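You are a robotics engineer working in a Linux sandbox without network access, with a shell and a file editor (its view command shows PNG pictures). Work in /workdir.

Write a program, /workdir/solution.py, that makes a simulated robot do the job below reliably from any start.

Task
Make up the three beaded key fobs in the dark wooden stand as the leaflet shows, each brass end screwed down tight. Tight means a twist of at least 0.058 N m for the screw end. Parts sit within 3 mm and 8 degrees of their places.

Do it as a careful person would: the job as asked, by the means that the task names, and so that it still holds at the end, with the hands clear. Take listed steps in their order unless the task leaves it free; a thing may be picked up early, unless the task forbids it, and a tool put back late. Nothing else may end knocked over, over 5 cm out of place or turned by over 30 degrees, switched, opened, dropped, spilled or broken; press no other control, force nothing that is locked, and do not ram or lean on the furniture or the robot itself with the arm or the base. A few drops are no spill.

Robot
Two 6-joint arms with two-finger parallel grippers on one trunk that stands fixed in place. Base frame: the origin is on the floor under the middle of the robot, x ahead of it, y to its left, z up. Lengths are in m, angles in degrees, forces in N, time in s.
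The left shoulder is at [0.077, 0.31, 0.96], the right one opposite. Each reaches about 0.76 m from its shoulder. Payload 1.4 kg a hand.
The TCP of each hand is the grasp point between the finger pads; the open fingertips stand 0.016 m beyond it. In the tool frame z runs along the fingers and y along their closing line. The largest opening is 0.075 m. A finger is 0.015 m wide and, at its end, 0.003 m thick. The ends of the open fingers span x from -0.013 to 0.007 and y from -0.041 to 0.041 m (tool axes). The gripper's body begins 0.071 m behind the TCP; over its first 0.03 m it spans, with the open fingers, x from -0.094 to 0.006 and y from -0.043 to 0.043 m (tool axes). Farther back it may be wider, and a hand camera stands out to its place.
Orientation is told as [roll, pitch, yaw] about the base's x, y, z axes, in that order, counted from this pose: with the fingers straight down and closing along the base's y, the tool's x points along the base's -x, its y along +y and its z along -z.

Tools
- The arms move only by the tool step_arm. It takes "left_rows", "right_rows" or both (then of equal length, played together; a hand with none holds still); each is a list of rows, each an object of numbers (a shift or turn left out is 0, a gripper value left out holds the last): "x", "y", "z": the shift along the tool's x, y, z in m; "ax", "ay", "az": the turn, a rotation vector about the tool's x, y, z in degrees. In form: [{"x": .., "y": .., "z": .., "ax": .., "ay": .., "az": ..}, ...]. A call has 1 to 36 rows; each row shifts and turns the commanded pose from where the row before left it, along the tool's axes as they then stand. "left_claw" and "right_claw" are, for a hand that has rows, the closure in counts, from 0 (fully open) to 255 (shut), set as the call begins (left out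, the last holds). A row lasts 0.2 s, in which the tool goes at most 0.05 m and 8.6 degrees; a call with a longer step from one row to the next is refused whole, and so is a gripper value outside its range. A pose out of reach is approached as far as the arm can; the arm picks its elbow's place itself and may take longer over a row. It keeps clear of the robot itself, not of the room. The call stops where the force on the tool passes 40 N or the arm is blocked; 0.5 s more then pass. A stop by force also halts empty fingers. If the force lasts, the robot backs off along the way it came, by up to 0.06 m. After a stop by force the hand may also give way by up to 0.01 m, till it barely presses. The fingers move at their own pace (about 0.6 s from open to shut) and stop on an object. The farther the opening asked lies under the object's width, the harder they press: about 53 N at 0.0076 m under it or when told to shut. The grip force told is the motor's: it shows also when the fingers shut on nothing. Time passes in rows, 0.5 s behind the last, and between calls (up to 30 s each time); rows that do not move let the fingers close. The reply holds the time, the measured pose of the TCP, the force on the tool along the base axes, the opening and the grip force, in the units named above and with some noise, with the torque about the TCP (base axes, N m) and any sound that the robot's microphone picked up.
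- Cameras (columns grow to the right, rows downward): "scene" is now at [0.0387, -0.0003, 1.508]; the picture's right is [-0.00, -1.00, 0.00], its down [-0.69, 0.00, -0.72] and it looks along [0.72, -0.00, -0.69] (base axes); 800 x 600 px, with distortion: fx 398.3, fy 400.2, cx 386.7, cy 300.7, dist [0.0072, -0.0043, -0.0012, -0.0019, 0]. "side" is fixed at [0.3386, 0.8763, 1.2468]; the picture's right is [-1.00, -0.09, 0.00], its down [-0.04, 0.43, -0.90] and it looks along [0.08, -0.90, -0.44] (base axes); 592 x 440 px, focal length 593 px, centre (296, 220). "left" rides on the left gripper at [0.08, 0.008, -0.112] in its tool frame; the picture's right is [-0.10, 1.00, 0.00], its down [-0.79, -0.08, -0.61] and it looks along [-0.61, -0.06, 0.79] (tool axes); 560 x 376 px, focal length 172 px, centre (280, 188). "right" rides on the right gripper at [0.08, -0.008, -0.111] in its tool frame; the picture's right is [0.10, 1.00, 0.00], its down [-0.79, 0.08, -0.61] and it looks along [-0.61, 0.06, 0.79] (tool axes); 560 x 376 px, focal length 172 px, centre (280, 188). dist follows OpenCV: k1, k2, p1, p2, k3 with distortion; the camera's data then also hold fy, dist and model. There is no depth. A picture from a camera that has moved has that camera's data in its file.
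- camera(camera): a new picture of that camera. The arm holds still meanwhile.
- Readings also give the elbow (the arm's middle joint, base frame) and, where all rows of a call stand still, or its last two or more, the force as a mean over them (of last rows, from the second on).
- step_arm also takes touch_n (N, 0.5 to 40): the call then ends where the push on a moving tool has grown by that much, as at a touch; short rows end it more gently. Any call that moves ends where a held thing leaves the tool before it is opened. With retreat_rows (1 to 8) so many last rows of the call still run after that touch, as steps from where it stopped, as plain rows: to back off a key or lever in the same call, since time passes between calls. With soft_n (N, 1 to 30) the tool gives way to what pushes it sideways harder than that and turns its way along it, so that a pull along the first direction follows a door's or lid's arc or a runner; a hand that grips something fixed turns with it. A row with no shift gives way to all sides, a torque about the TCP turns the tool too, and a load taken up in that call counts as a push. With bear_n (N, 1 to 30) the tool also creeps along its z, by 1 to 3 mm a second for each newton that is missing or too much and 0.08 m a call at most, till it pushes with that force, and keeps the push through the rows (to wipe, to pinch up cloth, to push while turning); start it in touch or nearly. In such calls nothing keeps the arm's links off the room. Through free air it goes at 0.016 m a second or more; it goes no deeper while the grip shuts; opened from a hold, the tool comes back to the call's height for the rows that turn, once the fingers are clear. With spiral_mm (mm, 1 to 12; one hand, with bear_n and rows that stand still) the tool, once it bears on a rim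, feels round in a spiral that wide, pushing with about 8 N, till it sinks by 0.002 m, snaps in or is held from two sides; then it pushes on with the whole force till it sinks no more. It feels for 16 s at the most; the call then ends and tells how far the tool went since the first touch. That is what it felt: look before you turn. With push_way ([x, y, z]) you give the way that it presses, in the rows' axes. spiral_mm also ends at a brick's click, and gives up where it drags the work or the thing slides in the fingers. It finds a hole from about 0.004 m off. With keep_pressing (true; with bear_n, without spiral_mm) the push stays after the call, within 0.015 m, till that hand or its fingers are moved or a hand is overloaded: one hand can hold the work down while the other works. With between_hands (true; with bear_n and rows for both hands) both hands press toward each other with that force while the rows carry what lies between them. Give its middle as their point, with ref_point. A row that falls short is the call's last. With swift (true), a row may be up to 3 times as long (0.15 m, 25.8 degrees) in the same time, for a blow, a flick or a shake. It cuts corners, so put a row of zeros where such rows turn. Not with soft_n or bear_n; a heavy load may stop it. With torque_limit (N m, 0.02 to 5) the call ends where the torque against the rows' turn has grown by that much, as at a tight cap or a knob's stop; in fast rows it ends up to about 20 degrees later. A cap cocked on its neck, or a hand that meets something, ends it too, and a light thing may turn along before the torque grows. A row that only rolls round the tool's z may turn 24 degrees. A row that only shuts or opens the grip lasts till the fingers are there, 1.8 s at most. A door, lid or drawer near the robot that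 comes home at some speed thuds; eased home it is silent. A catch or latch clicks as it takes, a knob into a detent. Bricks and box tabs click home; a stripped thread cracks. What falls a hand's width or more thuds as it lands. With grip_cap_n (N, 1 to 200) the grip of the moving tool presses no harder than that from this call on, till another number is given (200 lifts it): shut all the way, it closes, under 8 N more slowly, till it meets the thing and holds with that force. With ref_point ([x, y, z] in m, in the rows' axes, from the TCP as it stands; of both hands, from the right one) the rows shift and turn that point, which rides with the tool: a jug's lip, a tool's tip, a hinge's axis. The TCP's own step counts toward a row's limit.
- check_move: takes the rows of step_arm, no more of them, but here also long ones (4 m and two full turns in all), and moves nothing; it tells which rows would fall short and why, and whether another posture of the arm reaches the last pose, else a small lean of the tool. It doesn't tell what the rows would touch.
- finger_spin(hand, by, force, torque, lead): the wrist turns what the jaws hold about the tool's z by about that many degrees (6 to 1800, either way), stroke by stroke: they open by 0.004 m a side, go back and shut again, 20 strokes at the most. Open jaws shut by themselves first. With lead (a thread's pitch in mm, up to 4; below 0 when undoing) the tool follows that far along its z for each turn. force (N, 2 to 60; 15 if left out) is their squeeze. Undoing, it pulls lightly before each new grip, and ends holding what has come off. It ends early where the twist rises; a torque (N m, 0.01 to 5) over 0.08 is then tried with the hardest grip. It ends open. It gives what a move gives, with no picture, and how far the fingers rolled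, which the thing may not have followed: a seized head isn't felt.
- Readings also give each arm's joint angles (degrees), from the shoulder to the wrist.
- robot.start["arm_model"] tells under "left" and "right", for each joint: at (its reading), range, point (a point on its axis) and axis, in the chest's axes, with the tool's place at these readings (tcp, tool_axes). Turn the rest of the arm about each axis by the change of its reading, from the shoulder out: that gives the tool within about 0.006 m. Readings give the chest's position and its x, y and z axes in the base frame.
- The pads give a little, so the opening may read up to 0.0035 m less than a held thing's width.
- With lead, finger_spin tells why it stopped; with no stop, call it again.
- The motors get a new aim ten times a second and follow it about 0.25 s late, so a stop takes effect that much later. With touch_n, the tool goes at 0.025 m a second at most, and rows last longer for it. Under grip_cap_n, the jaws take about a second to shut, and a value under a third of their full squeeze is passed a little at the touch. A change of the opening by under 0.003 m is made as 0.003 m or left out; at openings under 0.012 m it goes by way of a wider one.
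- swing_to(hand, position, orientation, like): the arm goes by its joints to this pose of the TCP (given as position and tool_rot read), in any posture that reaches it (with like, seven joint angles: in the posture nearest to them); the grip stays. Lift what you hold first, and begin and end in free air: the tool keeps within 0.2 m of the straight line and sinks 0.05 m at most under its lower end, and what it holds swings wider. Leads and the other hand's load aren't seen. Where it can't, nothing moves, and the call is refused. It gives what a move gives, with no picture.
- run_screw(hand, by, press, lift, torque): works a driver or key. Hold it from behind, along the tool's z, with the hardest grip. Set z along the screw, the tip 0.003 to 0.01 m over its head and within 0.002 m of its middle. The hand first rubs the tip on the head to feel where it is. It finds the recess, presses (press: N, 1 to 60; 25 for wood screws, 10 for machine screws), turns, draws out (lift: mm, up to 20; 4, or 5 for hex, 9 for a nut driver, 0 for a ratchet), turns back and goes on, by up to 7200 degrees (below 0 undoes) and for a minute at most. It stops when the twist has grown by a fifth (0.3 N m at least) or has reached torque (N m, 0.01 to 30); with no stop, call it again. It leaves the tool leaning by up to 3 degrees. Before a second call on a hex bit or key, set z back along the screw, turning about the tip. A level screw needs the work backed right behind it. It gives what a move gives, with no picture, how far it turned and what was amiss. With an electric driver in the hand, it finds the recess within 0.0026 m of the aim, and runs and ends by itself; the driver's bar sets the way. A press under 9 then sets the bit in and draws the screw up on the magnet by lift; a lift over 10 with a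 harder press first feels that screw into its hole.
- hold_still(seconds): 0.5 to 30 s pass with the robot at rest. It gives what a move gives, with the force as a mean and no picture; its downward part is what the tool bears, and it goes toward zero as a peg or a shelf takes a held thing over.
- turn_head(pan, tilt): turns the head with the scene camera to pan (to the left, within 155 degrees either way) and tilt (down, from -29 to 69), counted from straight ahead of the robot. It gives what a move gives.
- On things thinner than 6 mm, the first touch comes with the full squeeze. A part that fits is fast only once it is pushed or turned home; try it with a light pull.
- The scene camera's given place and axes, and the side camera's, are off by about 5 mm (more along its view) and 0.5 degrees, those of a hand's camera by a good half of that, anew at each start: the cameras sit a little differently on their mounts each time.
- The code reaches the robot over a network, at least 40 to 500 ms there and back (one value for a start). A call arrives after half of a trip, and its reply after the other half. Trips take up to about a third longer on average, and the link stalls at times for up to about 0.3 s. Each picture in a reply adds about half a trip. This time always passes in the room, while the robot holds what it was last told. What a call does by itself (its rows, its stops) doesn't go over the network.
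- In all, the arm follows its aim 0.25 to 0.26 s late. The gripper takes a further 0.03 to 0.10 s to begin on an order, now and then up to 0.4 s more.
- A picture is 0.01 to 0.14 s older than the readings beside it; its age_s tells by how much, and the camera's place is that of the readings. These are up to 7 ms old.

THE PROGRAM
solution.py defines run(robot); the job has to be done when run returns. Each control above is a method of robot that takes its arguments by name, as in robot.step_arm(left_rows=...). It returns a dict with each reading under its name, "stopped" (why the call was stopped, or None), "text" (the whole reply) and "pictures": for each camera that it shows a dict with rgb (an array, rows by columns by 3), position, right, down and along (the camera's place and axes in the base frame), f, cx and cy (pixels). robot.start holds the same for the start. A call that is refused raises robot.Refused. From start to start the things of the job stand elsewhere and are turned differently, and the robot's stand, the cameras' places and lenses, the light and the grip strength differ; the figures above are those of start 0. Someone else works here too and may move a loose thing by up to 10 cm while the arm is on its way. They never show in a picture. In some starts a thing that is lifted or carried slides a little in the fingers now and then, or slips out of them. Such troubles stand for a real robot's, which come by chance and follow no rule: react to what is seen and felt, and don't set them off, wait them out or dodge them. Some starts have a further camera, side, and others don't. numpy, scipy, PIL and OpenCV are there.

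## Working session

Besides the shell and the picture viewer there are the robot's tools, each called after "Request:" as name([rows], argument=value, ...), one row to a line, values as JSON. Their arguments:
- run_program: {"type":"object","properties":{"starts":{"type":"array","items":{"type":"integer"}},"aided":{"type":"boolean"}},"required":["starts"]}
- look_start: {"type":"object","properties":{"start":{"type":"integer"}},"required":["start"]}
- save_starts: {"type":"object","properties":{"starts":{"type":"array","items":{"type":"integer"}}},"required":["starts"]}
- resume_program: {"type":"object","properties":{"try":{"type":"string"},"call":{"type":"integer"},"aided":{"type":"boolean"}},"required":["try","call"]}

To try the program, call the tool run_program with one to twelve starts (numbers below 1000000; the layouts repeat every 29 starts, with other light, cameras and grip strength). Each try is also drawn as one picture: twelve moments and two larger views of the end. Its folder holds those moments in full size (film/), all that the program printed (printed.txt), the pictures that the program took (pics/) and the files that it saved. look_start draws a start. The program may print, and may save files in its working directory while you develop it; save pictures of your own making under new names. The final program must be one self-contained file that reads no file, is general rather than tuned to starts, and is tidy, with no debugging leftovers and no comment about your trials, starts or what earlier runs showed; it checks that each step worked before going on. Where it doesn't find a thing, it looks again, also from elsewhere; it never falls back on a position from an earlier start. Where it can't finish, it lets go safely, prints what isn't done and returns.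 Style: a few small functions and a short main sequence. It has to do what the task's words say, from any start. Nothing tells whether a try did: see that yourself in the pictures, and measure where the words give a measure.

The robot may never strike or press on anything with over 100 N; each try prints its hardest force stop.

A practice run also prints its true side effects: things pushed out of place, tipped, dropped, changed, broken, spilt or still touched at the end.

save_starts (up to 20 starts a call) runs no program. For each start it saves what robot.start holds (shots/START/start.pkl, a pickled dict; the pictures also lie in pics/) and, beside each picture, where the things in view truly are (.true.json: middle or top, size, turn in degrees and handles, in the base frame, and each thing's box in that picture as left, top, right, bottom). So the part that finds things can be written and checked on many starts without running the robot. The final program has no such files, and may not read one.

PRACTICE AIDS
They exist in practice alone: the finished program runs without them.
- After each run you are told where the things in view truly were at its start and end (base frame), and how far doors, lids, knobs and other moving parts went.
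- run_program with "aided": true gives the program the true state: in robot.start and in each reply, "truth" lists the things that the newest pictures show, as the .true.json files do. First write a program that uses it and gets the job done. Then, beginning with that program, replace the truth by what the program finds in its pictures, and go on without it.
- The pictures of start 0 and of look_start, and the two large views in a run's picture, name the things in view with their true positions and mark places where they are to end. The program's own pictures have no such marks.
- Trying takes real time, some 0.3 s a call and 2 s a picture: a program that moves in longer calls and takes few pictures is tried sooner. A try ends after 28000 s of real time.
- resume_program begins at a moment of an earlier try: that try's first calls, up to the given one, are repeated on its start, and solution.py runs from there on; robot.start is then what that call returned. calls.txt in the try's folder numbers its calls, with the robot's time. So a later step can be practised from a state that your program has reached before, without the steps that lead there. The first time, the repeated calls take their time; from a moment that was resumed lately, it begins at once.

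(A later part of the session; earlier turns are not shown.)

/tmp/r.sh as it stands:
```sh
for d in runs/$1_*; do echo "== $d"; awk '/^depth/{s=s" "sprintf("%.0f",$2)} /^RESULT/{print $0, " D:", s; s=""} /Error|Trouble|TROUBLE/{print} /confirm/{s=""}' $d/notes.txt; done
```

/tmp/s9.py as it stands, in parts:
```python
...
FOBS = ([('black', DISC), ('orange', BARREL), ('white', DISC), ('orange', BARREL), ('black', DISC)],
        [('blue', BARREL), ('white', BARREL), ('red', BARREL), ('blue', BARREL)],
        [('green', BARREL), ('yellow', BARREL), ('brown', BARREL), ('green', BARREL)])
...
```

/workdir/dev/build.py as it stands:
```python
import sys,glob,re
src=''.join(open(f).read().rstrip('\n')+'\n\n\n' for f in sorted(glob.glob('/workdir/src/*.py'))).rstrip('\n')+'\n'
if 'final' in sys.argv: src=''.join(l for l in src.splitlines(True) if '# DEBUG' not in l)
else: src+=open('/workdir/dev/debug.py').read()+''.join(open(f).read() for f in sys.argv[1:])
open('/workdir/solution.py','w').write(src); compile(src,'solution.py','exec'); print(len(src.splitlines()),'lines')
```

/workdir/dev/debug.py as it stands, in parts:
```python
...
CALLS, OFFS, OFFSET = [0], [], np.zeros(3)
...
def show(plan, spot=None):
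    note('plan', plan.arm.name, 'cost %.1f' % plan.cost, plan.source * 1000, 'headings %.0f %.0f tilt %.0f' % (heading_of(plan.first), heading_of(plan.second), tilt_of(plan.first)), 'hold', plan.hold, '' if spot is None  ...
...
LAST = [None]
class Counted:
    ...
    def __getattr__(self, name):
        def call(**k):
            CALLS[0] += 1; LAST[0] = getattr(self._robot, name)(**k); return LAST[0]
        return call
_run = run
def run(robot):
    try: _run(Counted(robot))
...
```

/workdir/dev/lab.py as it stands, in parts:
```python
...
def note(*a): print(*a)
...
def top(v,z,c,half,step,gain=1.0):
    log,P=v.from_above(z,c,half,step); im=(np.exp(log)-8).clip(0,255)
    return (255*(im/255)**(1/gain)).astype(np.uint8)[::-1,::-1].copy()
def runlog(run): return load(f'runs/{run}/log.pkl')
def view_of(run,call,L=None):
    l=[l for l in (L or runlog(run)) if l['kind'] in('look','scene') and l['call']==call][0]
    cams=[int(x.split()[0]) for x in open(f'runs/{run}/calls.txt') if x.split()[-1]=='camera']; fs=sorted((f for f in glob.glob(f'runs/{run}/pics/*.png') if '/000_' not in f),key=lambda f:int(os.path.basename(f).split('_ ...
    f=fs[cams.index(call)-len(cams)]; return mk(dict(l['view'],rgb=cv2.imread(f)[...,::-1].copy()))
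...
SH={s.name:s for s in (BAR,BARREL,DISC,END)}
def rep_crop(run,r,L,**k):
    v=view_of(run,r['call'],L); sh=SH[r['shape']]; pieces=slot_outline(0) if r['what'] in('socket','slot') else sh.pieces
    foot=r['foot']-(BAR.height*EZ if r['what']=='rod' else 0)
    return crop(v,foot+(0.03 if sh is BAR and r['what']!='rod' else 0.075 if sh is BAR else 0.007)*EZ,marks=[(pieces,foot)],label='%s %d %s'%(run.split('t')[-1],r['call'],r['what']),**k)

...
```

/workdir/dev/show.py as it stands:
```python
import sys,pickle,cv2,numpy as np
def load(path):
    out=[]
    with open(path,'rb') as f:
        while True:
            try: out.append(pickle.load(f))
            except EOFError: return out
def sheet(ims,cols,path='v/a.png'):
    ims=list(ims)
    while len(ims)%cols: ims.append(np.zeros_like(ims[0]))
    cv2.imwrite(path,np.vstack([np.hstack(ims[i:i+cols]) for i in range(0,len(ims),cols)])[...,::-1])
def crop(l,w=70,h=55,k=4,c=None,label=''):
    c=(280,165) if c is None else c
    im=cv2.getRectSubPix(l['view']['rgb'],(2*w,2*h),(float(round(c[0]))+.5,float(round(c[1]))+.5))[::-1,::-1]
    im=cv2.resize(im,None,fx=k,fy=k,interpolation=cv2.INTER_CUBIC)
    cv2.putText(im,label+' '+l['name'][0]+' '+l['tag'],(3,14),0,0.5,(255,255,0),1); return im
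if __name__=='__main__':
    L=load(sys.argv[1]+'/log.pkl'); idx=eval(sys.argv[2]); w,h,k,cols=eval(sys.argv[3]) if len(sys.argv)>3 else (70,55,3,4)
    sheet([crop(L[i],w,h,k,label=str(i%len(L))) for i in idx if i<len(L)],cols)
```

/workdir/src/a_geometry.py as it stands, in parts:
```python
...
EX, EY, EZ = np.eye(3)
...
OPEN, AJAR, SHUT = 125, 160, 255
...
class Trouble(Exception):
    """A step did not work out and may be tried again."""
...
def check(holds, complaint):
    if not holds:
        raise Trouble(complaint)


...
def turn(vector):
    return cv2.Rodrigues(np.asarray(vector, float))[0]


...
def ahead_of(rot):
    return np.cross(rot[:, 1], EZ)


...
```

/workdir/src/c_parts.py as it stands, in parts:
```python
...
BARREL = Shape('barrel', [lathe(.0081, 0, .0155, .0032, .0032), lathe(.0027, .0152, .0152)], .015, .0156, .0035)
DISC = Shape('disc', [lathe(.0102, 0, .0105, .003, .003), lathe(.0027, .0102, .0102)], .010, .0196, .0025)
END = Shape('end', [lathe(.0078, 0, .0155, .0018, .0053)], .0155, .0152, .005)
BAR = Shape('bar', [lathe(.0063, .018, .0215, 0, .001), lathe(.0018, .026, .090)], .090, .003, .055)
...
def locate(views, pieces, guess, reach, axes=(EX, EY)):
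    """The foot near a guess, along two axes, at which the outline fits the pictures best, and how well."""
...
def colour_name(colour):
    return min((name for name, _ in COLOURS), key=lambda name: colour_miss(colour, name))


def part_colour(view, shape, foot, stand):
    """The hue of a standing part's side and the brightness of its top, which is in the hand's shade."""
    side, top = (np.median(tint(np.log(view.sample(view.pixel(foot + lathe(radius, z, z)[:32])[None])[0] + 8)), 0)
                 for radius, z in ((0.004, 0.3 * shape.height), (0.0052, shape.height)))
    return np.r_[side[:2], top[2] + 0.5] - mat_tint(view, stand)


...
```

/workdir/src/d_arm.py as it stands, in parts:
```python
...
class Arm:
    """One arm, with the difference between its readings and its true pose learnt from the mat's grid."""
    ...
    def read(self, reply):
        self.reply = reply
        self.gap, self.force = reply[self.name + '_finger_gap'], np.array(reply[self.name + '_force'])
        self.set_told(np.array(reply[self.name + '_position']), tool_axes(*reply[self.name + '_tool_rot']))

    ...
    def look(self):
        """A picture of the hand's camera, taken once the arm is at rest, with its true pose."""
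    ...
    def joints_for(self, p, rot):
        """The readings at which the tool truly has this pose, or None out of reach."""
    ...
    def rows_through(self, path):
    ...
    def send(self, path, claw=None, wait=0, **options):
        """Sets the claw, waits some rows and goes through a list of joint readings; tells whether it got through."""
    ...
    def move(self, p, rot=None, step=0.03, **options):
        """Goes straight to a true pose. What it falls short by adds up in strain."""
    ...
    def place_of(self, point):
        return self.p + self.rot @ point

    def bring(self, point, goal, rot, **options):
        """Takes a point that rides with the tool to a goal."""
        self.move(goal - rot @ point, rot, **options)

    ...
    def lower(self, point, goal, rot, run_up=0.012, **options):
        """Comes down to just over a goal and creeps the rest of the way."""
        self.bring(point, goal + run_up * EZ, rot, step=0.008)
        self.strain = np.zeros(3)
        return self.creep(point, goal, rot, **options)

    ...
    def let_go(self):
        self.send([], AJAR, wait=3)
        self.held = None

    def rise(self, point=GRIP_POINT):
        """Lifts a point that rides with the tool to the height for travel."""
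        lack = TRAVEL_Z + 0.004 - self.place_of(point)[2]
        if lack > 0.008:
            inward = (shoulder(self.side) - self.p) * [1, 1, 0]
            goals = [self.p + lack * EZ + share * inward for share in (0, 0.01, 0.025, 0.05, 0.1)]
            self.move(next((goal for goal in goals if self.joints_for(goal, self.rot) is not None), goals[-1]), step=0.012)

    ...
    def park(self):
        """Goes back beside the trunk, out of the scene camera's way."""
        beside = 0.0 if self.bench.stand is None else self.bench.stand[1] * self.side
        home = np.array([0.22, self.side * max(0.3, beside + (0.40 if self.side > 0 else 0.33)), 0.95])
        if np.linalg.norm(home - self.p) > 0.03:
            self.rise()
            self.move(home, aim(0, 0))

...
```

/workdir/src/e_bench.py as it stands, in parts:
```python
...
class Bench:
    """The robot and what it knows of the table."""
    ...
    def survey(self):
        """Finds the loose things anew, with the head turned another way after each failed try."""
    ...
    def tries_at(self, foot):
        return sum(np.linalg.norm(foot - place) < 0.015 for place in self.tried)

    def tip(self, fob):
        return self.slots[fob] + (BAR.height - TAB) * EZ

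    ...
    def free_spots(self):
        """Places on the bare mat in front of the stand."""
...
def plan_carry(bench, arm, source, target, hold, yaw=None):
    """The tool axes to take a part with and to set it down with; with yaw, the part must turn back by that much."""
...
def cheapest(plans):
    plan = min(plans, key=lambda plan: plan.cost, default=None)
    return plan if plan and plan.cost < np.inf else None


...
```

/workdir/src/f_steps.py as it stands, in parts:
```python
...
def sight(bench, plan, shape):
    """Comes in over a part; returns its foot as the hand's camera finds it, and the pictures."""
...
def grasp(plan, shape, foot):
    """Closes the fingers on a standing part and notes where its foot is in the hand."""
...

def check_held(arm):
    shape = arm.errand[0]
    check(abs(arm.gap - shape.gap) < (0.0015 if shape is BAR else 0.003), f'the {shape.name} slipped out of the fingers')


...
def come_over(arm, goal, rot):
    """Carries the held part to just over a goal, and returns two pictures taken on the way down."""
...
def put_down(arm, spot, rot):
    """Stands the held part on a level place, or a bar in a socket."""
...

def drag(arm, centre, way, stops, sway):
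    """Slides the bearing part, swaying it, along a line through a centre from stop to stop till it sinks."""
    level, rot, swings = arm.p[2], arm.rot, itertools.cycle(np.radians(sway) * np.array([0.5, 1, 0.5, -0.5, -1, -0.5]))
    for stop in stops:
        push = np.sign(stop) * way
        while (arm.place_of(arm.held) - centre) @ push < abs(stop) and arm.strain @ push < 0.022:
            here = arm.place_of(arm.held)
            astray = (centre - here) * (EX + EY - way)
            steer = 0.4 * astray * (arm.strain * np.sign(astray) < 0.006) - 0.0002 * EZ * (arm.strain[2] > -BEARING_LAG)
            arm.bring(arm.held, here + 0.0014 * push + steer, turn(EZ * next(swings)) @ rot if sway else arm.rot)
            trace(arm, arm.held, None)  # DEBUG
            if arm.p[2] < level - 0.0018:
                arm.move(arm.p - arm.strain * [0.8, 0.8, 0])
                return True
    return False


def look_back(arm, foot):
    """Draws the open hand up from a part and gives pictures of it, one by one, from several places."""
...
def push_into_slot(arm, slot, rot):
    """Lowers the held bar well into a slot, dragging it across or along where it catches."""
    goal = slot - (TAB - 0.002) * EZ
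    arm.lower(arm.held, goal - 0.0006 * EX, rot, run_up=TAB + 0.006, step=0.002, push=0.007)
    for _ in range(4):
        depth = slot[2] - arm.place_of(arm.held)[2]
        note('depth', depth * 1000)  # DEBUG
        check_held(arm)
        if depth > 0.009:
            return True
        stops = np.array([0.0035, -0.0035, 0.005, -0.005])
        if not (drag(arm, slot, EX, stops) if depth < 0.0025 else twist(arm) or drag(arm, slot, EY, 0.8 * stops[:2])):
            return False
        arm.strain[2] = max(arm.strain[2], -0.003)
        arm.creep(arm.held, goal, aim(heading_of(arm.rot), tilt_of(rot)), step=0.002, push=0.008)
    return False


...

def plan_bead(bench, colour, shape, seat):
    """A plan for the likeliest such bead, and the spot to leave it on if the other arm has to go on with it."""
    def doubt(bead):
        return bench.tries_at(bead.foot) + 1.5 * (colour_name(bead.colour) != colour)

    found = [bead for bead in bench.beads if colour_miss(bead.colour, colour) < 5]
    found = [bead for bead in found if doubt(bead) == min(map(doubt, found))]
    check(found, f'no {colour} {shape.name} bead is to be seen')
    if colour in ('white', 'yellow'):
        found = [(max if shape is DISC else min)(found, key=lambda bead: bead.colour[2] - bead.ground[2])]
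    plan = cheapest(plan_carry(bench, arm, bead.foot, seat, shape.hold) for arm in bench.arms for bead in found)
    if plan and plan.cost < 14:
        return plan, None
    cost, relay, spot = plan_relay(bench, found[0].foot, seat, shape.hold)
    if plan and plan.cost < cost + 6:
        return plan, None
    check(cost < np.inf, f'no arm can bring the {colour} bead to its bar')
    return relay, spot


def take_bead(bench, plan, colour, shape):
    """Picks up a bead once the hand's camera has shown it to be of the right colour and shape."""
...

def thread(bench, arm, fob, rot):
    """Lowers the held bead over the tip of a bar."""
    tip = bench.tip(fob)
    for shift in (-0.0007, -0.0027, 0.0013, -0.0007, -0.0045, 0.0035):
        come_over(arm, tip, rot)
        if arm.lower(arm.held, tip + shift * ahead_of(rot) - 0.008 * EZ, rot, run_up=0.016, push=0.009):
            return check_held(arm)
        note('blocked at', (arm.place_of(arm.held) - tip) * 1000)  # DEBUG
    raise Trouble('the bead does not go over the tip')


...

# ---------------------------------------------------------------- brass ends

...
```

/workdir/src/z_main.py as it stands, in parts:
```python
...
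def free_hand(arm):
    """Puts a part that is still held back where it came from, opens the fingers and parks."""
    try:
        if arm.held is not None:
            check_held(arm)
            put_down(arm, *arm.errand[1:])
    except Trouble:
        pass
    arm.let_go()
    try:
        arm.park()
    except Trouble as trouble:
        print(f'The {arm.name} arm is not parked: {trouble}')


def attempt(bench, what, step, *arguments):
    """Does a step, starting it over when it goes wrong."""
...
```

```bash
cd /workdir && export OMP_NUM_THREADS=1 && python3 - <<'E'
p='src/f_steps.py'; s=open(p).read()
s=s.replace('''def drag(arm, centre, way, stops, sway):
    """Slides the bearing part, swaying it, along a line through a centre from stop to stop till it sinks."""
    level, rot, swings = arm.p[2], arm.rot, itertools.cycle(np.radians(sway) * np.array([0.5, 1, 0.5, -0.5, -1, -0.5]))
''','''def drag(arm, centre, way, stops):
    """Slides the bearing part along a line through a centre, twisting it to and fro, till it sinks."""
    level, rot, twists = arm.p[2], arm.rot, itertools.cycle(np.radians([3, 6, 3, -3, -6, -3]))
''').replace("turn(EZ * next(swings)) @ rot if sway else arm.rot)","turn(EZ * next(twists)) @ rot)")
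s=s.replace("""        stops = np.array([0.0035, -0.0035, 0.005, -0.005])
        if not (drag(arm, slot, EX, stops) if depth < 0.0025 else twist(arm) or drag(arm, slot, EY, 0.8 * stops[:2])):
""","""        way, reach = (EX, 0.005) if depth < 0.0025 else (EY, 0.004)
        if not drag(arm, slot, way, reach * np.array([0.7, -0.7, 1, -1])):
""")
open(p,'w').write(s)
E
cat > /tmp/p4.py <<'E'
exec(open('dev/lab.py').read())
run='023_start15'; L=runlog(run); ims=[]
for c in (1344,1365):
    v=view_of(run,c,L); st=[l for l in L if l['kind']=='scene' and l['call']==c][0]['stand']
    ims.append(top(v,0.755,st-(0.06,0),(0.14,0.22),0.0007,1.2))
sheet(ims,2)
E
python3 /tmp/p4.py
```

```text
(no output)
```

View /workdir/v/a.png

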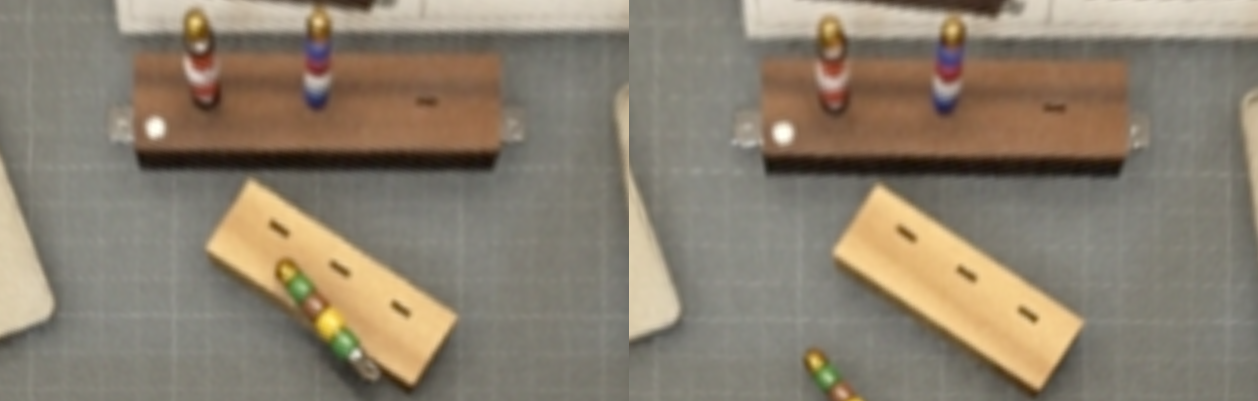

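```bash
cd /workdir && cat > dev/x_drop.py <<'E'

def _run(robot):
    bench = Bench(robot); rng = np.random.default_rng(1)
    attempt(bench, 'finding the stand', Bench.settle_in)
    bench.survey()
    T = [t for t in LAST[0]['truth'] if 'barrel' in t['name'] or 'disc' in t['name']]
    jobs = [(min(bench.beads, key=lambda b: np.linalg.norm(b.foot[:2] - t['centre'][:2])).foot, DISC if 'disc' in t['name'] else BARREL, t['name']) for t in T]
    jobs += [(foot, END, 'end') for foot in bench.ends]
    for n, (foot, shape, name) in enumerate(jobs):
        plan = cheapest(plan_carry(bench, arm, foot, foot, shape.hold) for arm in bench.arms); arm = plan.arm
        for other in bench.arms:
            if other is not arm: other.park()
        try:
            foot = sight(bench, plan, shape)[0]; grasp(plan, shape, foot)
        except Trouble as t:
            note('RESULT', name, t); free_hand(arm); continue
        h = (0.04, 0.07, 0.12)[n % 3]
        arm.move(arm.p + h * EZ, step=0.012)
        arm.move(arm.p + 0.02 * EZ + rng.normal(0, 0.015, 3) * [1, 1, 0], step=0.012, claw=AJAR); arm.held = None
        arm.rise(); v = arm.look()
        if shape is not END:
            t = min((t for t in v.truth if t['name'] == name), key=lambda t: np.linalg.norm(foot[:2] - t['centre'][:2]), default=None)
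            note('RESULT', name, h, t and ((np.array(t['centre']) - foot + OFFSET) * 1000).round(), t and t['tilt'])
    bench.survey()
E
python3 dev/build.py dev/x_drop.py
```

```text
1332 lines
```

Request:
run_program(starts=[34], aided=true)

```text
start 34: the program ran to its end; ended at 484 s after 360 calls; force stops 0; side effects: none; picture: runs/028_start34/film.png
truly, at the start (base frame, m): bead bar middle [0.434, 0.002, 0.789], turned -95.0 degrees; bead bar middle [0.429, -0.048, 0.789], turned -95.0 degrees; bead bar middle [0.425, -0.098, 0.789], turned -95.0 degrees; black disc bead middle [0.542, 0.327, 0.749], turned 113.0 degrees; orange barrel bead middle [0.389, -0.279, 0.751], turned 111.0 degrees; white disc bead middle [0.454, -0.303, 0.749], turned 111.0 degrees; orange barrel bead middle [0.409, -0.325, 0.751], turned 111.0 degrees; black disc bead middle [0.499, 0.304, 0.749], turned 113.0 degrees; blue barrel bead middle [0.434, -0.265, 0.751], turned 111.0 degrees; white barrel bead middle [0.562, 0.279, 0.751], turned 113.0 degrees; red barrel bead middle [0.518, 0.262, 0.751], turned 113.0 degrees; blue barrel bead middle [0.525, -0.222, 0.751], turned 111.0 degrees; green barrel bead middle [0.472, 0.238, 0.751], turned 113.0 degrees; yellow barrel bead middle [0.54, -0.272, 0.751], turned 111.0 degrees; brown barrel bead middle [0.588, 0.349, 0.751], turned 113.0 degrees; green barrel bead middle [0.476, -0.243, 0.751], turned 111.0 degrees
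truly, at the end (base frame, m): bead bar middle [0.434, 0.002, 0.789], turned -95.0 degrees; bead bar middle [0.429, -0.048, 0.789], turned -95.0 degrees; bead bar middle [0.425, -0.098, 0.789], turned -95.0 degrees; black disc bead middle [0.538, 0.327, 0.749], turned 113.0 degrees; orange barrel bead middle [0.386, -0.28, 0.751], turned 111.0 degrees; white disc bead middle [0.451, -0.304, 0.749], turned 111.0 degrees; orange barrel bead middle [0.405, -0.325, 0.751], turned 112.0 degrees; black disc bead middle [0.479, 0.3, 0.749], turned 113.0 degrees; blue barrel bead middle [0.434, -0.267, 0.751], turned 111.0 degrees; white barrel bead middle [0.554, 0.278, 0.751], turned 113.0 degrees; red barrel bead middle [0.515, 0.263, 0.751], turned 113.0 degrees; blue barrel bead middle [0.525, -0.224, 0.751], turned 111.0 degrees; green barrel bead middle [0.469, 0.238, 0.751], turned 114.0 degrees; yellow barrel bead middle [0.538, -0.273, 0.751], turned 111.0 degrees; brown barrel bead middle [0.584, 0.347, 0.751], turned 113.0 degrees; green barrel bead middle [0.473, -0.245, 0.751], turned 111.0 degrees
```

```bash
cd /workdir && export OMP_NUM_THREADS=1 && bash /tmp/r.sh 028; cat > /tmp/p4.py <<'E'
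exec(open('dev/lab.py').read())
run=sys.argv[1]; L=runlog(run); ims=[]
l=[l for l in L if l['kind']=='scene'][-1]
v=view_of(run,l['call'],L)
sheet([top(v,0.752,l['stand']-(0.05,0),(0.17,0.42),0.0007,1.2)],1)
print([(t['name'][:12],t['tilt']) for t in l['truth']])
E
python3 /tmp/p4.py 028_start34
```

```text
== runs/028_start34
RESULT black disc bead 0.04 [-3.  0.  4.] 0  D: 
RESULT orange barrel bead 0.07 [-3. -1.  6.] 0  D: 
RESULT white disc bead 0.12 [-4. -1.  4.] 0  D: 
RESULT orange barrel bead 0.04 [-4.  0.  6.] 0  D: 
RESULT black disc bead 0.07 [-20.  -5.   4.] 0  D: 
RESULT blue barrel bead 0.12 [-0. -2.  6.] 0  D: 
RESULT white barrel bead 0.04 [-8. -2.  6.] 0  D: 
RESULT red barrel bead 0.07 [-3.  1.  6.] 0  D: 
RESULT blue barrel bead 0.12 [-1. -1.  6.] 0  D: 
RESULT green barrel bead 0.04 [-3. -0.  6.] 0  D: 
RESULT yellow barrel bead 0.07 [-3. -0.  6.] 0  D: 
RESULT brown barrel bead 0.12 [-3. -2.  6.] 0  D: 
RESULT green barrel bead 0.04 [-4. -2.  6.] 0  D: 
[('bead bar', 0), ('bead bar', 0), ('bead bar', 0), ('black disc b', 0), ('orange barre', 0), ('white disc b', 0), ('orange barre', 0), ('black disc b', 0), ('blue barrel ', 0), ('white barrel', 0), ('red barrel b', 0), ('blue barrel ', 0), ('green barrel', 0), ('yellow barre', 0), ('brown barrel', 0), ('green barrel', 0)]
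```

View /workdir/v/a.png

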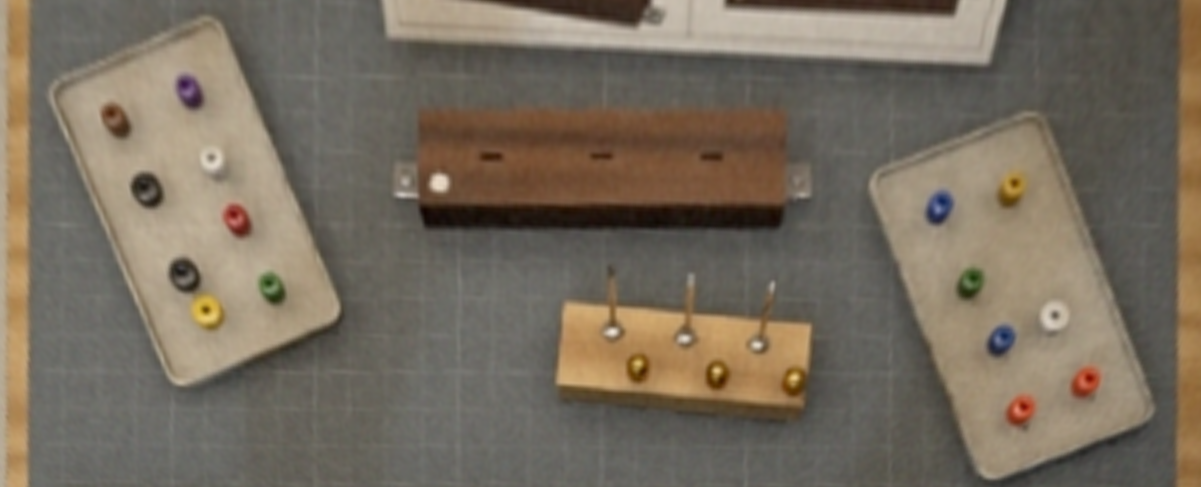

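```bash
cd /workdir && export OMP_NUM_THREADS=1 && python3 - <<'E'
p='src/f_steps.py'; s=open(p).read()
s=s.replace('''def plan_bead(bench, colour, shape, seat):
    """A plan for the likeliest such bead, and the spot to leave it on if the other arm has to go on with it."""
    def doubt(bead):
        return bench.tries_at(bead.foot) + 1.5 * (colour_name(bead.colour) != colour)
''','''def plan_bead(bench, colour, shape, seat, left_at):
    """A plan for the likeliest such bead, and the spot to leave it on if the other arm has to go on with it."""
    def doubt(bead):
        handed_over = left_at is not None and np.linalg.norm(bead.foot - left_at) < 0.015
        return bench.tries_at(bead.foot) + 1.5 * (colour_name(bead.colour) != colour) - 2 * handed_over
''')
a=s.index("def thread("); b=s.index("# ---------------------------------------------------------------- brass ends")
s=s[:a]+'''def thread(arm, tip, seat, rot):
    """Lowers the held bead over the tip of a bar and down to its seat."""
    for shift in (-0.0007, -0.0027, 0.0013, -0.0007, -0.0045, 0.0035):
        come_over(arm, tip, rot)
        if arm.lower(arm.held, tip + shift * ahead_of(rot) - 0.008 * EZ, rot, run_up=0.016, push=0.009):
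            break
        note('blocked at', (arm.place_of(arm.held) - tip) * 1000)  # DEBUG
    else:
        raise Trouble('the bead does not go over the tip')
    check_held(arm)
    arm.bring(arm.held, (seat + arm.place_of(arm.held)) / 2, rot, step=0.004)
    arm.bring(arm.held, seat + 0.004 * EZ, rot, step=0.004)
    note('release', (arm.place_of(arm.held) - seat) * 1000, arm.gap)  # DEBUG


def add_bead(bench, fob, colour, shape):
    """Finds a bead and threads it onto a bar, by way of the mat where one arm cannot do it."""
    seat, spot = bench.seat(fob, len(bench.stacks[fob])), None
    for _ in range(3):
        bench.survey()
        plan, spot = plan_bead(bench, colour, shape, seat + 0.004 * EZ, spot)
        show(plan, spot)  # DEBUG
        take_bead(bench, plan, colour, shape)
        if spot is None:
            break
        put_down(plan.arm, spot, plan.second)
    else:
        raise Trouble('the bead does not come within reach')
    arm = plan.arm
    try:
        thread(arm, bench.tip(fob), seat, plan.second)
    except Trouble:
        # A bead that slips out right over its bar may have dropped onto it.
        if still_holds(arm) or np.linalg.norm((arm.place_of(arm.held) - seat)[:2]) > 0.004:
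            raise
    arm.let_go()
    check(any(colour_name(part_colour(view, shape, seat, bench.stand)) == colour for view in look_back(arm, seat)),
          'the bead does not show on its bar')
    bench.stacks[fob].append(shape)


'''+s[b:]
s=s.replace('''def check_held(arm):
    shape = arm.errand[0]
    check(abs(arm.gap - shape.gap) < (0.0015 if shape is BAR else 0.003), f'the {shape.name} slipped out of the fingers')
''','''def still_holds(arm):
    shape, stop = arm.errand[0], arm.reply['stopped'] or ''
    return 'left the tool' not in stop and abs(arm.gap - shape.gap) < (0.0015 if shape is BAR else 0.003)


def check_held(arm):
    check(still_holds(arm), f'the {arm.errand[0].name} slipped out of the fingers')
''')
open(p,'w').write(s)
p='src/z_main.py'; s=open(p).read()
s=s.replace("""        if arm.held is not None:
            check_held(arm)
            put_down""","""        if arm.held is not None and still_holds(arm):
            put_down""")
open(p,'w').write(s)
p='dev/debug.py'; s=open(p).read()
s=s.replace("CALLS[0] += 1; LAST[0] = getattr(self._robot, name)(**k); return LAST[0]","""CALLS[0] += 1; LAST[0] = getattr(self._robot, name)(**k)
            for line in LAST[0]['text'].splitlines():
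                if any(w in line.lower() for w in ('sound', 'heard', 'crack', 'thud', 'click')): note('SOUND', CALLS[0], line[:150])
            return LAST[0]""")
open(p,'w').write(s)
E
sed -n '/^def look_back/,/^def stands/p' src/f_steps.py
```

```text
def look_back(arm, foot):
    """Draws the open hand up from a part and gives pictures of it, one by one, from several places."""
    heading, tilt = heading_of(arm.rot), tilt_of(arm.rot)
    for rise, swing in ((0.05, 0), (0.08, 0), (0.08, 20), (0.08, -20)):
        goal, rot = np.r_[foot[:2], max(foot[2] + rise, arm.place_of(GRIP_POINT)[2] + 0.025 * (not swing))], aim(heading + swing, tilt)
        if swing:
            arm.rise()
            goal[2] = max(goal[2], TRAVEL_Z)
        if stretch_cost(arm, goal, rot) < np.inf:
            arm.bring(GRIP_POINT, goal, rot, step=0.012)
        yield arm.look()


def stands(view, shape, foot, low, high):
```

```bash
cd /workdir && export OMP_NUM_THREADS=1 && python3 - <<'E'
p='src/f_steps.py'; s=open(p).read()
s=s.replace('''    shape, stop = arm.errand[0], arm.reply['stopped'] or ''
    return 'left the tool' not in stop and abs(arm.gap - shape.gap) < (0.0015 if shape is BAR else 0.003)
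''','''    return arm.gap > arm.errand[0].gap / 2 and 'left the tool' not in (arm.reply['stopped'] or '')
''')
open(p,'w').write(s)
E
cat > dev/x_slip.py <<'E'

FAULT = [None]
def lose(arm):
    FAULT[0] = None; note('LOSE at', arm.place_of(arm.held) * 1000)
    arm.send([], AJAR, wait=3); arm.move(arm.p + 0.0 * EZ); arm.gap = 0.0
    raise Trouble('the arm was stopped')
_follow_held, _creep, _travel = follow_held, Arm.creep, Arm.travel
def follow_held(arm):
    v = _follow_held(arm)
    if FAULT[0] == 'high' and arm.place_of(arm.held)[2] > 0.85: lose(arm)
    if FAULT[0] == 'low' and 0.84 < arm.place_of(arm.held)[2] < 0.856: lose(arm)
    return v
def creep(self, point, *a, **k):
    ok = _creep(self, point, *a, **k)
    if FAULT[0] == 'on' and self.held is not None and self.place_of(point)[2] > 0.82: lose(self)
    return ok
def travel(self, point, goal, rot, **k):
    if FAULT[0] == 'way' and self.held is not None:
        self.rise(point); here = self.place_of(point); FAULT[0] = None
        rows = self.rows_through([self.joints_for(self.p + (np.r_[goal[:2], here[2]] - here) * s, self.rot) for s in (0.15, 0.3, 0.45, 0.6)])
        self.read(self.robot.step_arm(**{self.name + '_rows': rows[:2]}))
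        self.read(self.robot.step_arm(**{self.name + '_rows': rows[2:], self.name + '_claw': 205})); self.gap = 0.0
        self.send([], AJAR, wait=2); self.gap = 0.0
        raise Trouble('the arm was stopped')
    return _travel(self, point, goal, rot, **k)
Arm.creep, Arm.travel = creep, travel
def _run(robot):
    bench = Bench(robot)
    try:
        attempt(bench, 'finding the stand', Bench.settle_in)
        attempt(bench, 'bar', set_bar, 1)
        for fault, bead in zip(('low', 'on', 'way', 'high'), FOBS[1]):
            FAULT[0] = fault
            attempt(bench, 'bead ' + fault, add_bead, 1, *bead)
        FAULT[0] = None
        bench.survey(); spots = bench.free_spots()
        plan, spot = min(((plan_carry(bench, arm, bench.ends[0], spot, END.hold), spot) for arm in bench.arms for spot in spots[::5]), key=lambda o: o[0].cost)
        grasp(plan, END, sight(bench, plan, END)[0]); put_down(plan.arm, spot, plan.second)
        survey = bench.survey
        def blind(): survey(); bench.ends = []
        bench.survey = blind
        attempt(bench, 'end', add_end, 1)
    except Unfinished as reason:
        print('The fobs are not finished:', reason)
    for arm in bench.arms:
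        free_hand(arm)
    bench.survey()
E
python3 dev/build.py dev/x_slip.py
```

```text
1367 lines
```

Request:
run_program(starts=[34,44], aided=true)

```text
start 34: the program ran to its end; ended at 344 s after 254 calls; force stops 0; side effects: none; picture: runs/029_start34/film.png
truly, at the start (base frame, m): bead bar middle [0.434, 0.002, 0.789], turned -95.0 degrees; bead bar middle [0.429, -0.048, 0.789], turned -95.0 degrees; bead bar middle [0.425, -0.098, 0.789], turned -95.0 degrees; black disc bead middle [0.542, 0.327, 0.749], turned 113.0 degrees; orange barrel bead middle [0.389, -0.279, 0.751], turned 111.0 degrees; white disc bead middle [0.454, -0.303, 0.749], turned 111.0 degrees; orange barrel bead middle [0.409, -0.325, 0.751], turned 111.0 degrees; black disc bead middle [0.499, 0.304, 0.749], turned 113.0 degrees; blue barrel bead middle [0.434, -0.265, 0.751], turned 111.0 degrees; white barrel bead middle [0.562, 0.279, 0.751], turned 113.0 degrees; red barrel bead middle [0.518, 0.262, 0.751], turned 113.0 degrees; blue barrel bead middle [0.525, -0.222, 0.751], turned 111.0 degrees; green barrel bead middle [0.472, 0.238, 0.751], turned 113.0 degrees; yellow barrel bead middle [0.54, -0.272, 0.751], turned 111.0 degrees; brown barrel bead middle [0.588, 0.349, 0.751], turned 113.0 degrees; green barrel bead middle [0.476, -0.243, 0.751], turned 111.0 degrees
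truly, at the end (base frame, m): bead bar middle [0.55, 0.01, 0.793], turned -92.0 degrees; bead bar middle [0.429, -0.047, 0.789], turned -95.0 degrees; bead bar middle [0.425, -0.097, 0.789], turned -95.0 degrees; black disc bead middle [0.542, 0.327, 0.749], turned 113.0 degrees; orange barrel bead middle [0.389, -0.279, 0.751], turned 111.0 degrees; white disc bead middle [0.454, -0.303, 0.749], turned 111.0 degrees; orange barrel bead middle [0.409, -0.325, 0.751], turned 111.0 degrees; black disc bead middle [0.499, 0.304, 0.749], turned 113.0 degrees; blue barrel bead middle [0.434, -0.265, 0.751], turned 111.0 degrees; white barrel bead middle [0.554, 0.007, 0.84], turned 76.0 degrees; red barrel bead middle [0.518, 0.262, 0.751], turned 113.0 degrees; blue barrel bead middle [0.55, 0.01, 0.778], turned 164.0 degrees; green barrel bead middle [0.472, 0.238, 0.751], turned 113.0 degrees; yellow barrel bead middle [0.54, -0.272, 0.751], turned 111.0 degrees; brown barrel bead middle [0.588, 0.349, 0.751], turned 113.0 degrees; green barrel bead middle [0.476, -0.243, 0.751], turned 111.0 degrees
bead on: the bead does not show on its bar
bead on: that is no white barrel bead
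bead on: that is no white barrel bead
bead on: that is no white barrel bead
bead on: that is no white barrel bead
bead on: that is no white barrel bead
The fobs are not finished: bead on is not done

start 44: the program ran to its end; ended at 259 s after 240 calls; force stops 0; side effects: none; picture: runs/029_start44/film.png
truly, at the start (base frame, m): bead bar middle [0.416, -0.016, 0.789], turned -125.0 degrees; bead bar middle [0.387, -0.057, 0.789], turned -125.0 degrees; bead bar middle [0.358, -0.097, 0.789], turned -125.0 degrees; black disc bead middle [0.461, 0.273, 0.749], turned 111.0 degrees; orange barrel bead middle [0.341, -0.316, 0.751], turned 99.0 degrees; white disc bead middle [0.399, -0.354, 0.749], turned 99.0 degrees; orange barrel bead middle [0.35, -0.366, 0.751], turned 99.0 degrees; black disc bead middle [0.417, 0.253, 0.749], turned 111.0 degrees; blue barrel bead middle [0.388, -0.312, 0.751], turned 99.0 degrees; white barrel bead middle [0.479, 0.225, 0.751], turned 111.0 degrees; red barrel bead middle [0.434, 0.21, 0.751], turned 111.0 degrees; blue barrel bead middle [0.487, -0.291, 0.751], turned 99.0 degrees; green barrel bead middle [0.387, 0.187, 0.751], turned 111.0 degrees; yellow barrel bead middle [0.49, -0.342, 0.751], turned 99.0 degrees; brown barrel bead middle [0.507, 0.294, 0.751], turned 111.0 degrees; green barrel bead middle [0.434, -0.3, 0.751], turned 99.0 degrees
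truly, at the end (base frame, m): bead bar middle [0.415, -0.015, 0.789], turned -126.0 degrees; bead bar middle [0.386, -0.056, 0.789], turned -126.0 degrees; bead bar middle [0.5, -0.04, 0.793], turned -90.0 degrees; black disc bead middle [0.461, 0.273, 0.749], turned 111.0 degrees; orange barrel bead middle [0.341, -0.316, 0.751], turned 99.0 degrees; white disc bead middle [0.399, -0.354, 0.749], turned 99.0 degrees; orange barrel bead middle [0.35, -0.366, 0.751], turned 99.0 degrees; black disc bead middle [0.417, 0.253, 0.749], turned 111.0 degrees; blue barrel bead middle [0.388, -0.312, 0.751], turned 99.0 degrees; white barrel bead middle [0.487, -0.03, 0.774], turned -124.0 degrees; red barrel bead middle [0.434, 0.21, 0.751], turned 111.0 degrees; blue barrel bead middle [0.5, -0.041, 0.778], turned 129.0 degrees; green barrel bead middle [0.387, 0.187, 0.751], turned 111.0 degrees; yellow barrel bead middle [0.49, -0.342, 0.751], turned 99.0 degrees; brown barrel bead middle [0.507, 0.294, 0.751], turned 111.0 degrees; green barrel bead middle [0.434, -0.3, 0.751], turned 99.0 degrees
bead on: no barrel is where it was seen
bead on: the bead does not show on its bar
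bead on: no barrel is where it was seen
bead on: no barrel is where it was seen
bead on: that is no white barrel bead
bead on: that is no white barrel bead
The fobs are not finished: bead on is not done
```

```bash
cd /workdir && for s in 34 44; do echo "== $s"; awk '/===== bead low/,0' runs/029_start$s/notes.txt | grep -E "LOSE|trace|in hand|TROUBLE|=====|SOUND|held" | head -24 | cut -c1-330; done
```

```text
== 34
===== bead low t 37.3 137.6
   trace (-0.3 0.3 9.8|0 -0 -0) (0.4 0.4 7.2|-0 -0 0) (-0.5 0.0 3.8|0 -0 1) (-0.4 -0.8 1.1|0 0 1)
held [ 7.58 -0.   17.3 ] aside -0.6076 gap 0.0155
  in hand #134 barrel score 0.78 [ 0.  -0.2  0.4] truth blue [-0.1  0.7 -0.6] tilt 1
  in hand #136 barrel score 0.79 [0.  0.2 0.4] truth blue [0.2 0.4 0.3] tilt 1
LOSE at [552.31   9.44 850.66]
===== bead on t 181.2 145.4
   trace (-0.5 -0.2 9.5|1 0 0) (-0.7 -0.1 5.8|1 0 2) (-0.9 -1.0 2.9|2 1 2) (1.3 -0.6 1.4|-0 1 1) (0.1 -0.2 -1.3|0 1 1)
held [ 4.57  0.   15.04] aside 0.867 gap 0.0156
  in hand #164 barrel score 0.76 [0.  0.7 0.7] truth white [-1.   0.9 -0.6] tilt 0
  in hand #167 barrel score 0.81 [0.  0.2 1. ] truth white [-1.1  1.2  0.1] tilt 0
   trace (-0.7 -0.5 10.8|0 1 -2) (-0.7 -0.3 10.4|0 1 -4) (2.4 -1.9 8.3|-2 2 -5) (1.0 -1.3 8.1|-2 3 -7) (1.4 -1.9 8.2|-3 4 -9)
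LOSE at [553.94   6.67 838.64]
TROUBLE bead on the bead does not show on its bar
===== bead on t 240.8 247.1
TROUBLE bead on that is no white barrel bead
===== bead on t 263.9 265.4
TROUBLE bead on that is no white barrel bead
===== bead on t 281.4 283.0
TROUBLE bead on that is no white barrel bead
===== bead on t 294.9 302.3
TROUBLE bead on that is no white barrel bead
===== bead on t 313.6 321.4
TROUBLE bead on that is no white barrel bead
== 44
===== bead low t 27.0 92.8
   trace (-1.0 -1.4 9.2|1 1 1) (-0.1 0.1 7.1|1 0 1) (-0.1 0.3 4.6|1 -0 1) (-0.6 -1.3 1.6|1 1 1) (0.2 0.4 -0.8|1 0 1)
held [ 5.86 -0.   16.08] aside -1.0464 gap 0.0158
  in hand #111 barrel score 0.75 [ 0.  -0.1 -0. ] truth blue [ 0.3 -0.6 -0.1] tilt 0
  in hand #114 barrel score 0.70 [ 0.   0.1 -0.6] truth blue [ 0.4  0.4 -0.1] tilt 0
LOSE at [501.88 -45.69 848.32]
===== bead on t 128.2 99.1
TROUBLE bead on no barrel is where it was seen
===== bead on t 141.8 148.0
   trace (0.8 -0.7 7.3|-0 0 0) (-0.4 -0.2 4.2|1 0 1) (0.3 -0.2 2.7|0 1 -0) (-1.7 0.3 -1.2|2 0 1)
held [ 2.84  0.   17.91] aside 1.6126 gap 0.0155
  in hand #157 barrel score 0.60 [ 0.   0.3 -6.3] truth white [ 8.6 -6.8  0.1] tilt 1
  in hand #160 barrel score 0.61 [ 0.   0.2 -1.1] truth white [ 9.2 -6.8 -6. ] tilt 1
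   trace (0.6 -0.2 8.5|-1 1 -3) (-0.5 0.6 5.8|-0 0 -3) (-0.5 0.6 3.8|0 -0 -3) (0.4 -0.5 4.4|-0 0 -6) (0.7 -0.4 2.3|-1 1 -7) (1.0 -0.7 0.4|-1 1 -7)
LOSE at [502.76 -47.04 830.76]
TROUBLE bead on the bead does not show on its bar
===== bead on t 190.7 196.3
TROUBLE bead on no barrel is where it was seen
===== bead on t 209.5 210.7
TROUBLE bead on no barrel is where it was seen
===== bead on t 223.8 225.0
TROUBLE bead on that is no white barrel bead
===== bead on t 233.9 240.1
TROUBLE bead on that is no white barrel bead
```

```bash
cd /workdir && export OMP_NUM_THREADS=1 && cat > /tmp/p5.py <<'E'
exec(open('dev/lab.py').read())
import re
rows=[]; ims=[]
for d in sorted(glob.glob('runs/02[2349]_*')):
    run=d[5:]; L=runlog(run); txt=open(d+'/notes.txt').read()
    for r in L:
        if r['kind']=='report' and r['what']=='in hand' and r['shape']!='bar' and (abs(r['extra'][2])>0.0014 or abs(r['extra'][1])>0.002):
            v=view_of(run,r['call'],L); sh=SH[r['shape']]
            s0=locate([v],sh.pieces,r['foot'],0.001,(v.tool[1][:,1],np.zeros(3)))[1]
            m=re.search(r'in hand #%d .*?truth (\w+) \[([^\]]*)\]'%r['call'],txt)
            rows.append((run,r['call'],r['shape'],round(float(r['score']),2),round(float(s0),2),(r['extra'][1:]*1000).round(1),m and m[1],m and m[2].split()[-1]))
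            if abs(r['extra'][2])>0.0023: ims.append(rep_crop(run,r,L,w=30,h=30,k=4))
for r in rows: print(*r)
sheet(ims[:10],5)
E
python3 /tmp/p5.py
```

```text
022_start10 666 disc 0.75 0.69 [0.4 1.4] black 0.3
022_start11 1000 barrel 0.76 0.63 [-0.4 -1.7] green 1.2
022_start11 1433 end 0.74 0.67 [-0.1  1.5] None None
022_start12 517 barrel 0.77 0.69 [ 0.4 -1.5] orange -1.6
022_start6 381 barrel 0.78 0.57 [0.2 1.6] white -0.9
022_start6 745 end 0.87 0.64 [0.3 1.9] None None
023_start14 1153 end 0.75 0.72 [0.1 1.4] None None
023_start15 1158 end 0.77 0.68 [0.3 1.5] None None
023_start15 1195 end 0.69 0.67 [ 0.5 -6.1] None None
023_start15 1202 end 0.67 0.66 [ 1.1 -2. ] None None
023_start15 1285 end 0.67 0.64 [ 2.6 -0.9] None None
023_start15 1327 end 0.67 0.6 [-1.9  3.1] None None
023_start16 767 end 0.75 0.63 [0.4 1.4] None None
023_start17 354 barrel 0.68 0.61 [-0.3 -1.8] green 1.5
023_start17 1155 end 0.75 0.68 [-0.5  1.5] None None
023_start18 718 barrel 0.79 0.66 [-0.2  1.4] blue -0.9
023_start18 851 end 0.75 0.6 [0.7 1.6] None None
023_start35 726 disc 0.72 0.54 [ 0.7 -2.6] black 3.5
023_start35 778 end 0.78 0.58 [0.4 1.4] None None
023_start37 910 end 0.77 0.75 [-0.2  1.4] None None
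023_start37 1175 end 0.73 0.69 [0.1 1.5] None None
023_start39 402 barrel 0.71 0.56 [-0.1 -2.4] yellow 2.3
024_start33 274 barrel 0.81 0.64 [-0.2  1.9] blue -0.8
024_start33 352 barrel 0.78 0.6 [-0.6 -1.8] orange 2.
024_start33 953 end 0.84 0.68 [0.1 1.6] None None
024_start36 533 barrel 0.68 0.67 [-2.1  1. ] red 0.5
024_start38 973 end 0.77 0.69 [ 1.2 -1.5] None None
024_start43 1125 end 0.77 0.71 [-0.1  1.5] None None
024_start43 1288 end 0.79 0.76 [-0.7  1.4] None None
024_start44 697 disc 0.77 0.77 [ 2.2 -0.1] black 0.8
024_start44 893 end 0.76 0.68 [0.2 1.4] None None
029_start44 157 barrel 0.6 0.44 [ 0.3 -6.3] white 0.1
```

View /workdir/v/a.png

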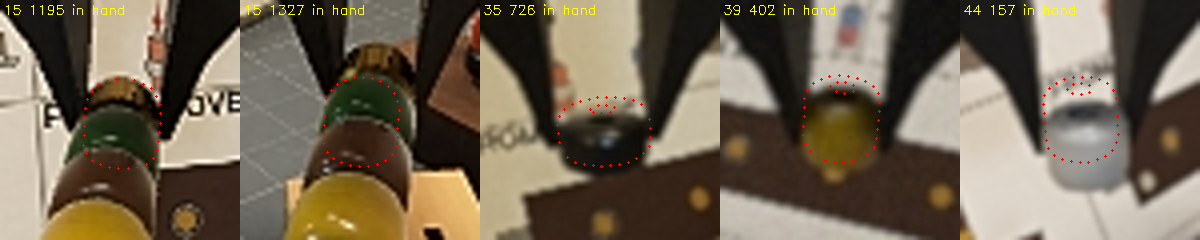

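```bash
cd /workdir && export OMP_NUM_THREADS=1 && awk '/===== bead on/,/LOSE at .502/' runs/029_start44/notes.txt | head -22 | cut -c1-200; cat > /tmp/p6.py <<'E'
exec(open('dev/lab.py').read())
run='029_start44'; L=runlog(run); ims=[]
for r in L:
    if r['kind']=='report' and 125<r['call']<161: ims.append(rep_crop(run,r,L,w=45,h=45,k=3))
for l in L:
    if l['kind']=='look' and 125<l['call']<161:
        t=[t for t in l['view']['truth'] if t['name'].startswith('white barrel')]
        p,rot=l['view']['tool']
        print(l['call'],t and t[0]['centre'],p.round(4),l['gap'],l['held'])
sheet(ims,5)
E
python3 /tmp/p6.py
```

```text
===== bead on t 128.2 99.1
call 120 offset [ 1.5 -6.1  0. ] 3
survey #124 holder (array([380.62, -54.34]), -36.9) orange orange yellow blue green white black green red black white yellow brown purple
plan left cost 0.0 [481.  218.  744.5] headings -12 -36 tilt 31 hold 0.0035 
  sight #127 barrel score 0.57 [0.2 0.6 0. ] truth white [ 0.4 -0.   0.1] tilt 0
  sight #130 barrel score 0.13 [0.  0.5 0. ] truth red [44.9 14.9  0.1] tilt 0
TROUBLE bead on no barrel is where it was seen
===== bead on t 141.8 148.0
call 134 offset [ 2.1 -6.4  0. ] 11
survey #136 holder (array([380.62, -54.34]), -36.9) orange orange yellow blue green white black green red black yellow white brown purple
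plan left cost 7.0 [509.5 258.5 744.5] headings -54 -36 tilt 28 hold 0.0035 
  sight #141 barrel score 0.51 [ 5.7 -8.9  0. ] truth white [  6.1 -10.    0.1] tilt 0
  sight #144 barrel score 0.49 [ 5.2 -7.8  0. ] truth white [ 5.6 -8.9  0.1] tilt 0
colour white barrel [ 0.05 -0.04  0.41] white 0.93359715
   trace (0.8 -0.7 7.3|-0 0 0) (-0.4 -0.2 4.2|1 0 1) (0.3 -0.2 2.7|0 1 -0) (-1.7 0.3 -1.2|2 0 1)
held [ 2.84  0.   17.91] aside 1.6126 gap 0.0155
  in hand #157 barrel score 0.60 [ 0.   0.3 -6.3] truth white [ 8.6 -6.8  0.1] tilt 1
  in hand #160 barrel score 0.61 [ 0.   0.2 -1.1] truth white [ 9.2 -6.8 -6. ] tilt 1
   trace (0.6 -0.2 8.5|-1 1 -3) (-0.5 0.6 5.8|-0 0 -3) (-0.5 0.6 3.8|0 -0 -3) (0.4 -0.5 4.4|-0 0 -6) (0.7 -0.4 2.3|-1 1 -7) (1.0 -0.7 0.4|-1 1 -7)
LOSE at [502.76 -47.04 830.76]
===== bead on t 190.7 196.3
call 185 offset [ 2.1 -6.4  0. ] 21
127 [0.479, 0.225, 0.751] [0.4789 0.2179 0.8446] 0.0386 None
130 [0.507, 0.266, 0.751] [0.479  0.2195 0.8025] 0.0386 None
141 [0.507, 0.266, 0.751] [0.5079 0.2602 0.8446] 0.0386 None
144 [0.507, 0.266, 0.751] [0.5128 0.2514 0.8047] 0.0386 None
152 [0.505, 0.266, 0.752] [0.51   0.2546 0.7617] 0.0155 None
157 [0.491, -0.035, 0.876] [ 0.4968 -0.0446  0.8866] 0.0155 [0.0028 0.     0.0179]
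160 [0.491, -0.033, 0.861] [ 0.4977 -0.0431  0.8709] 0.0155 [0.0059 0.0002 0.0234]
```

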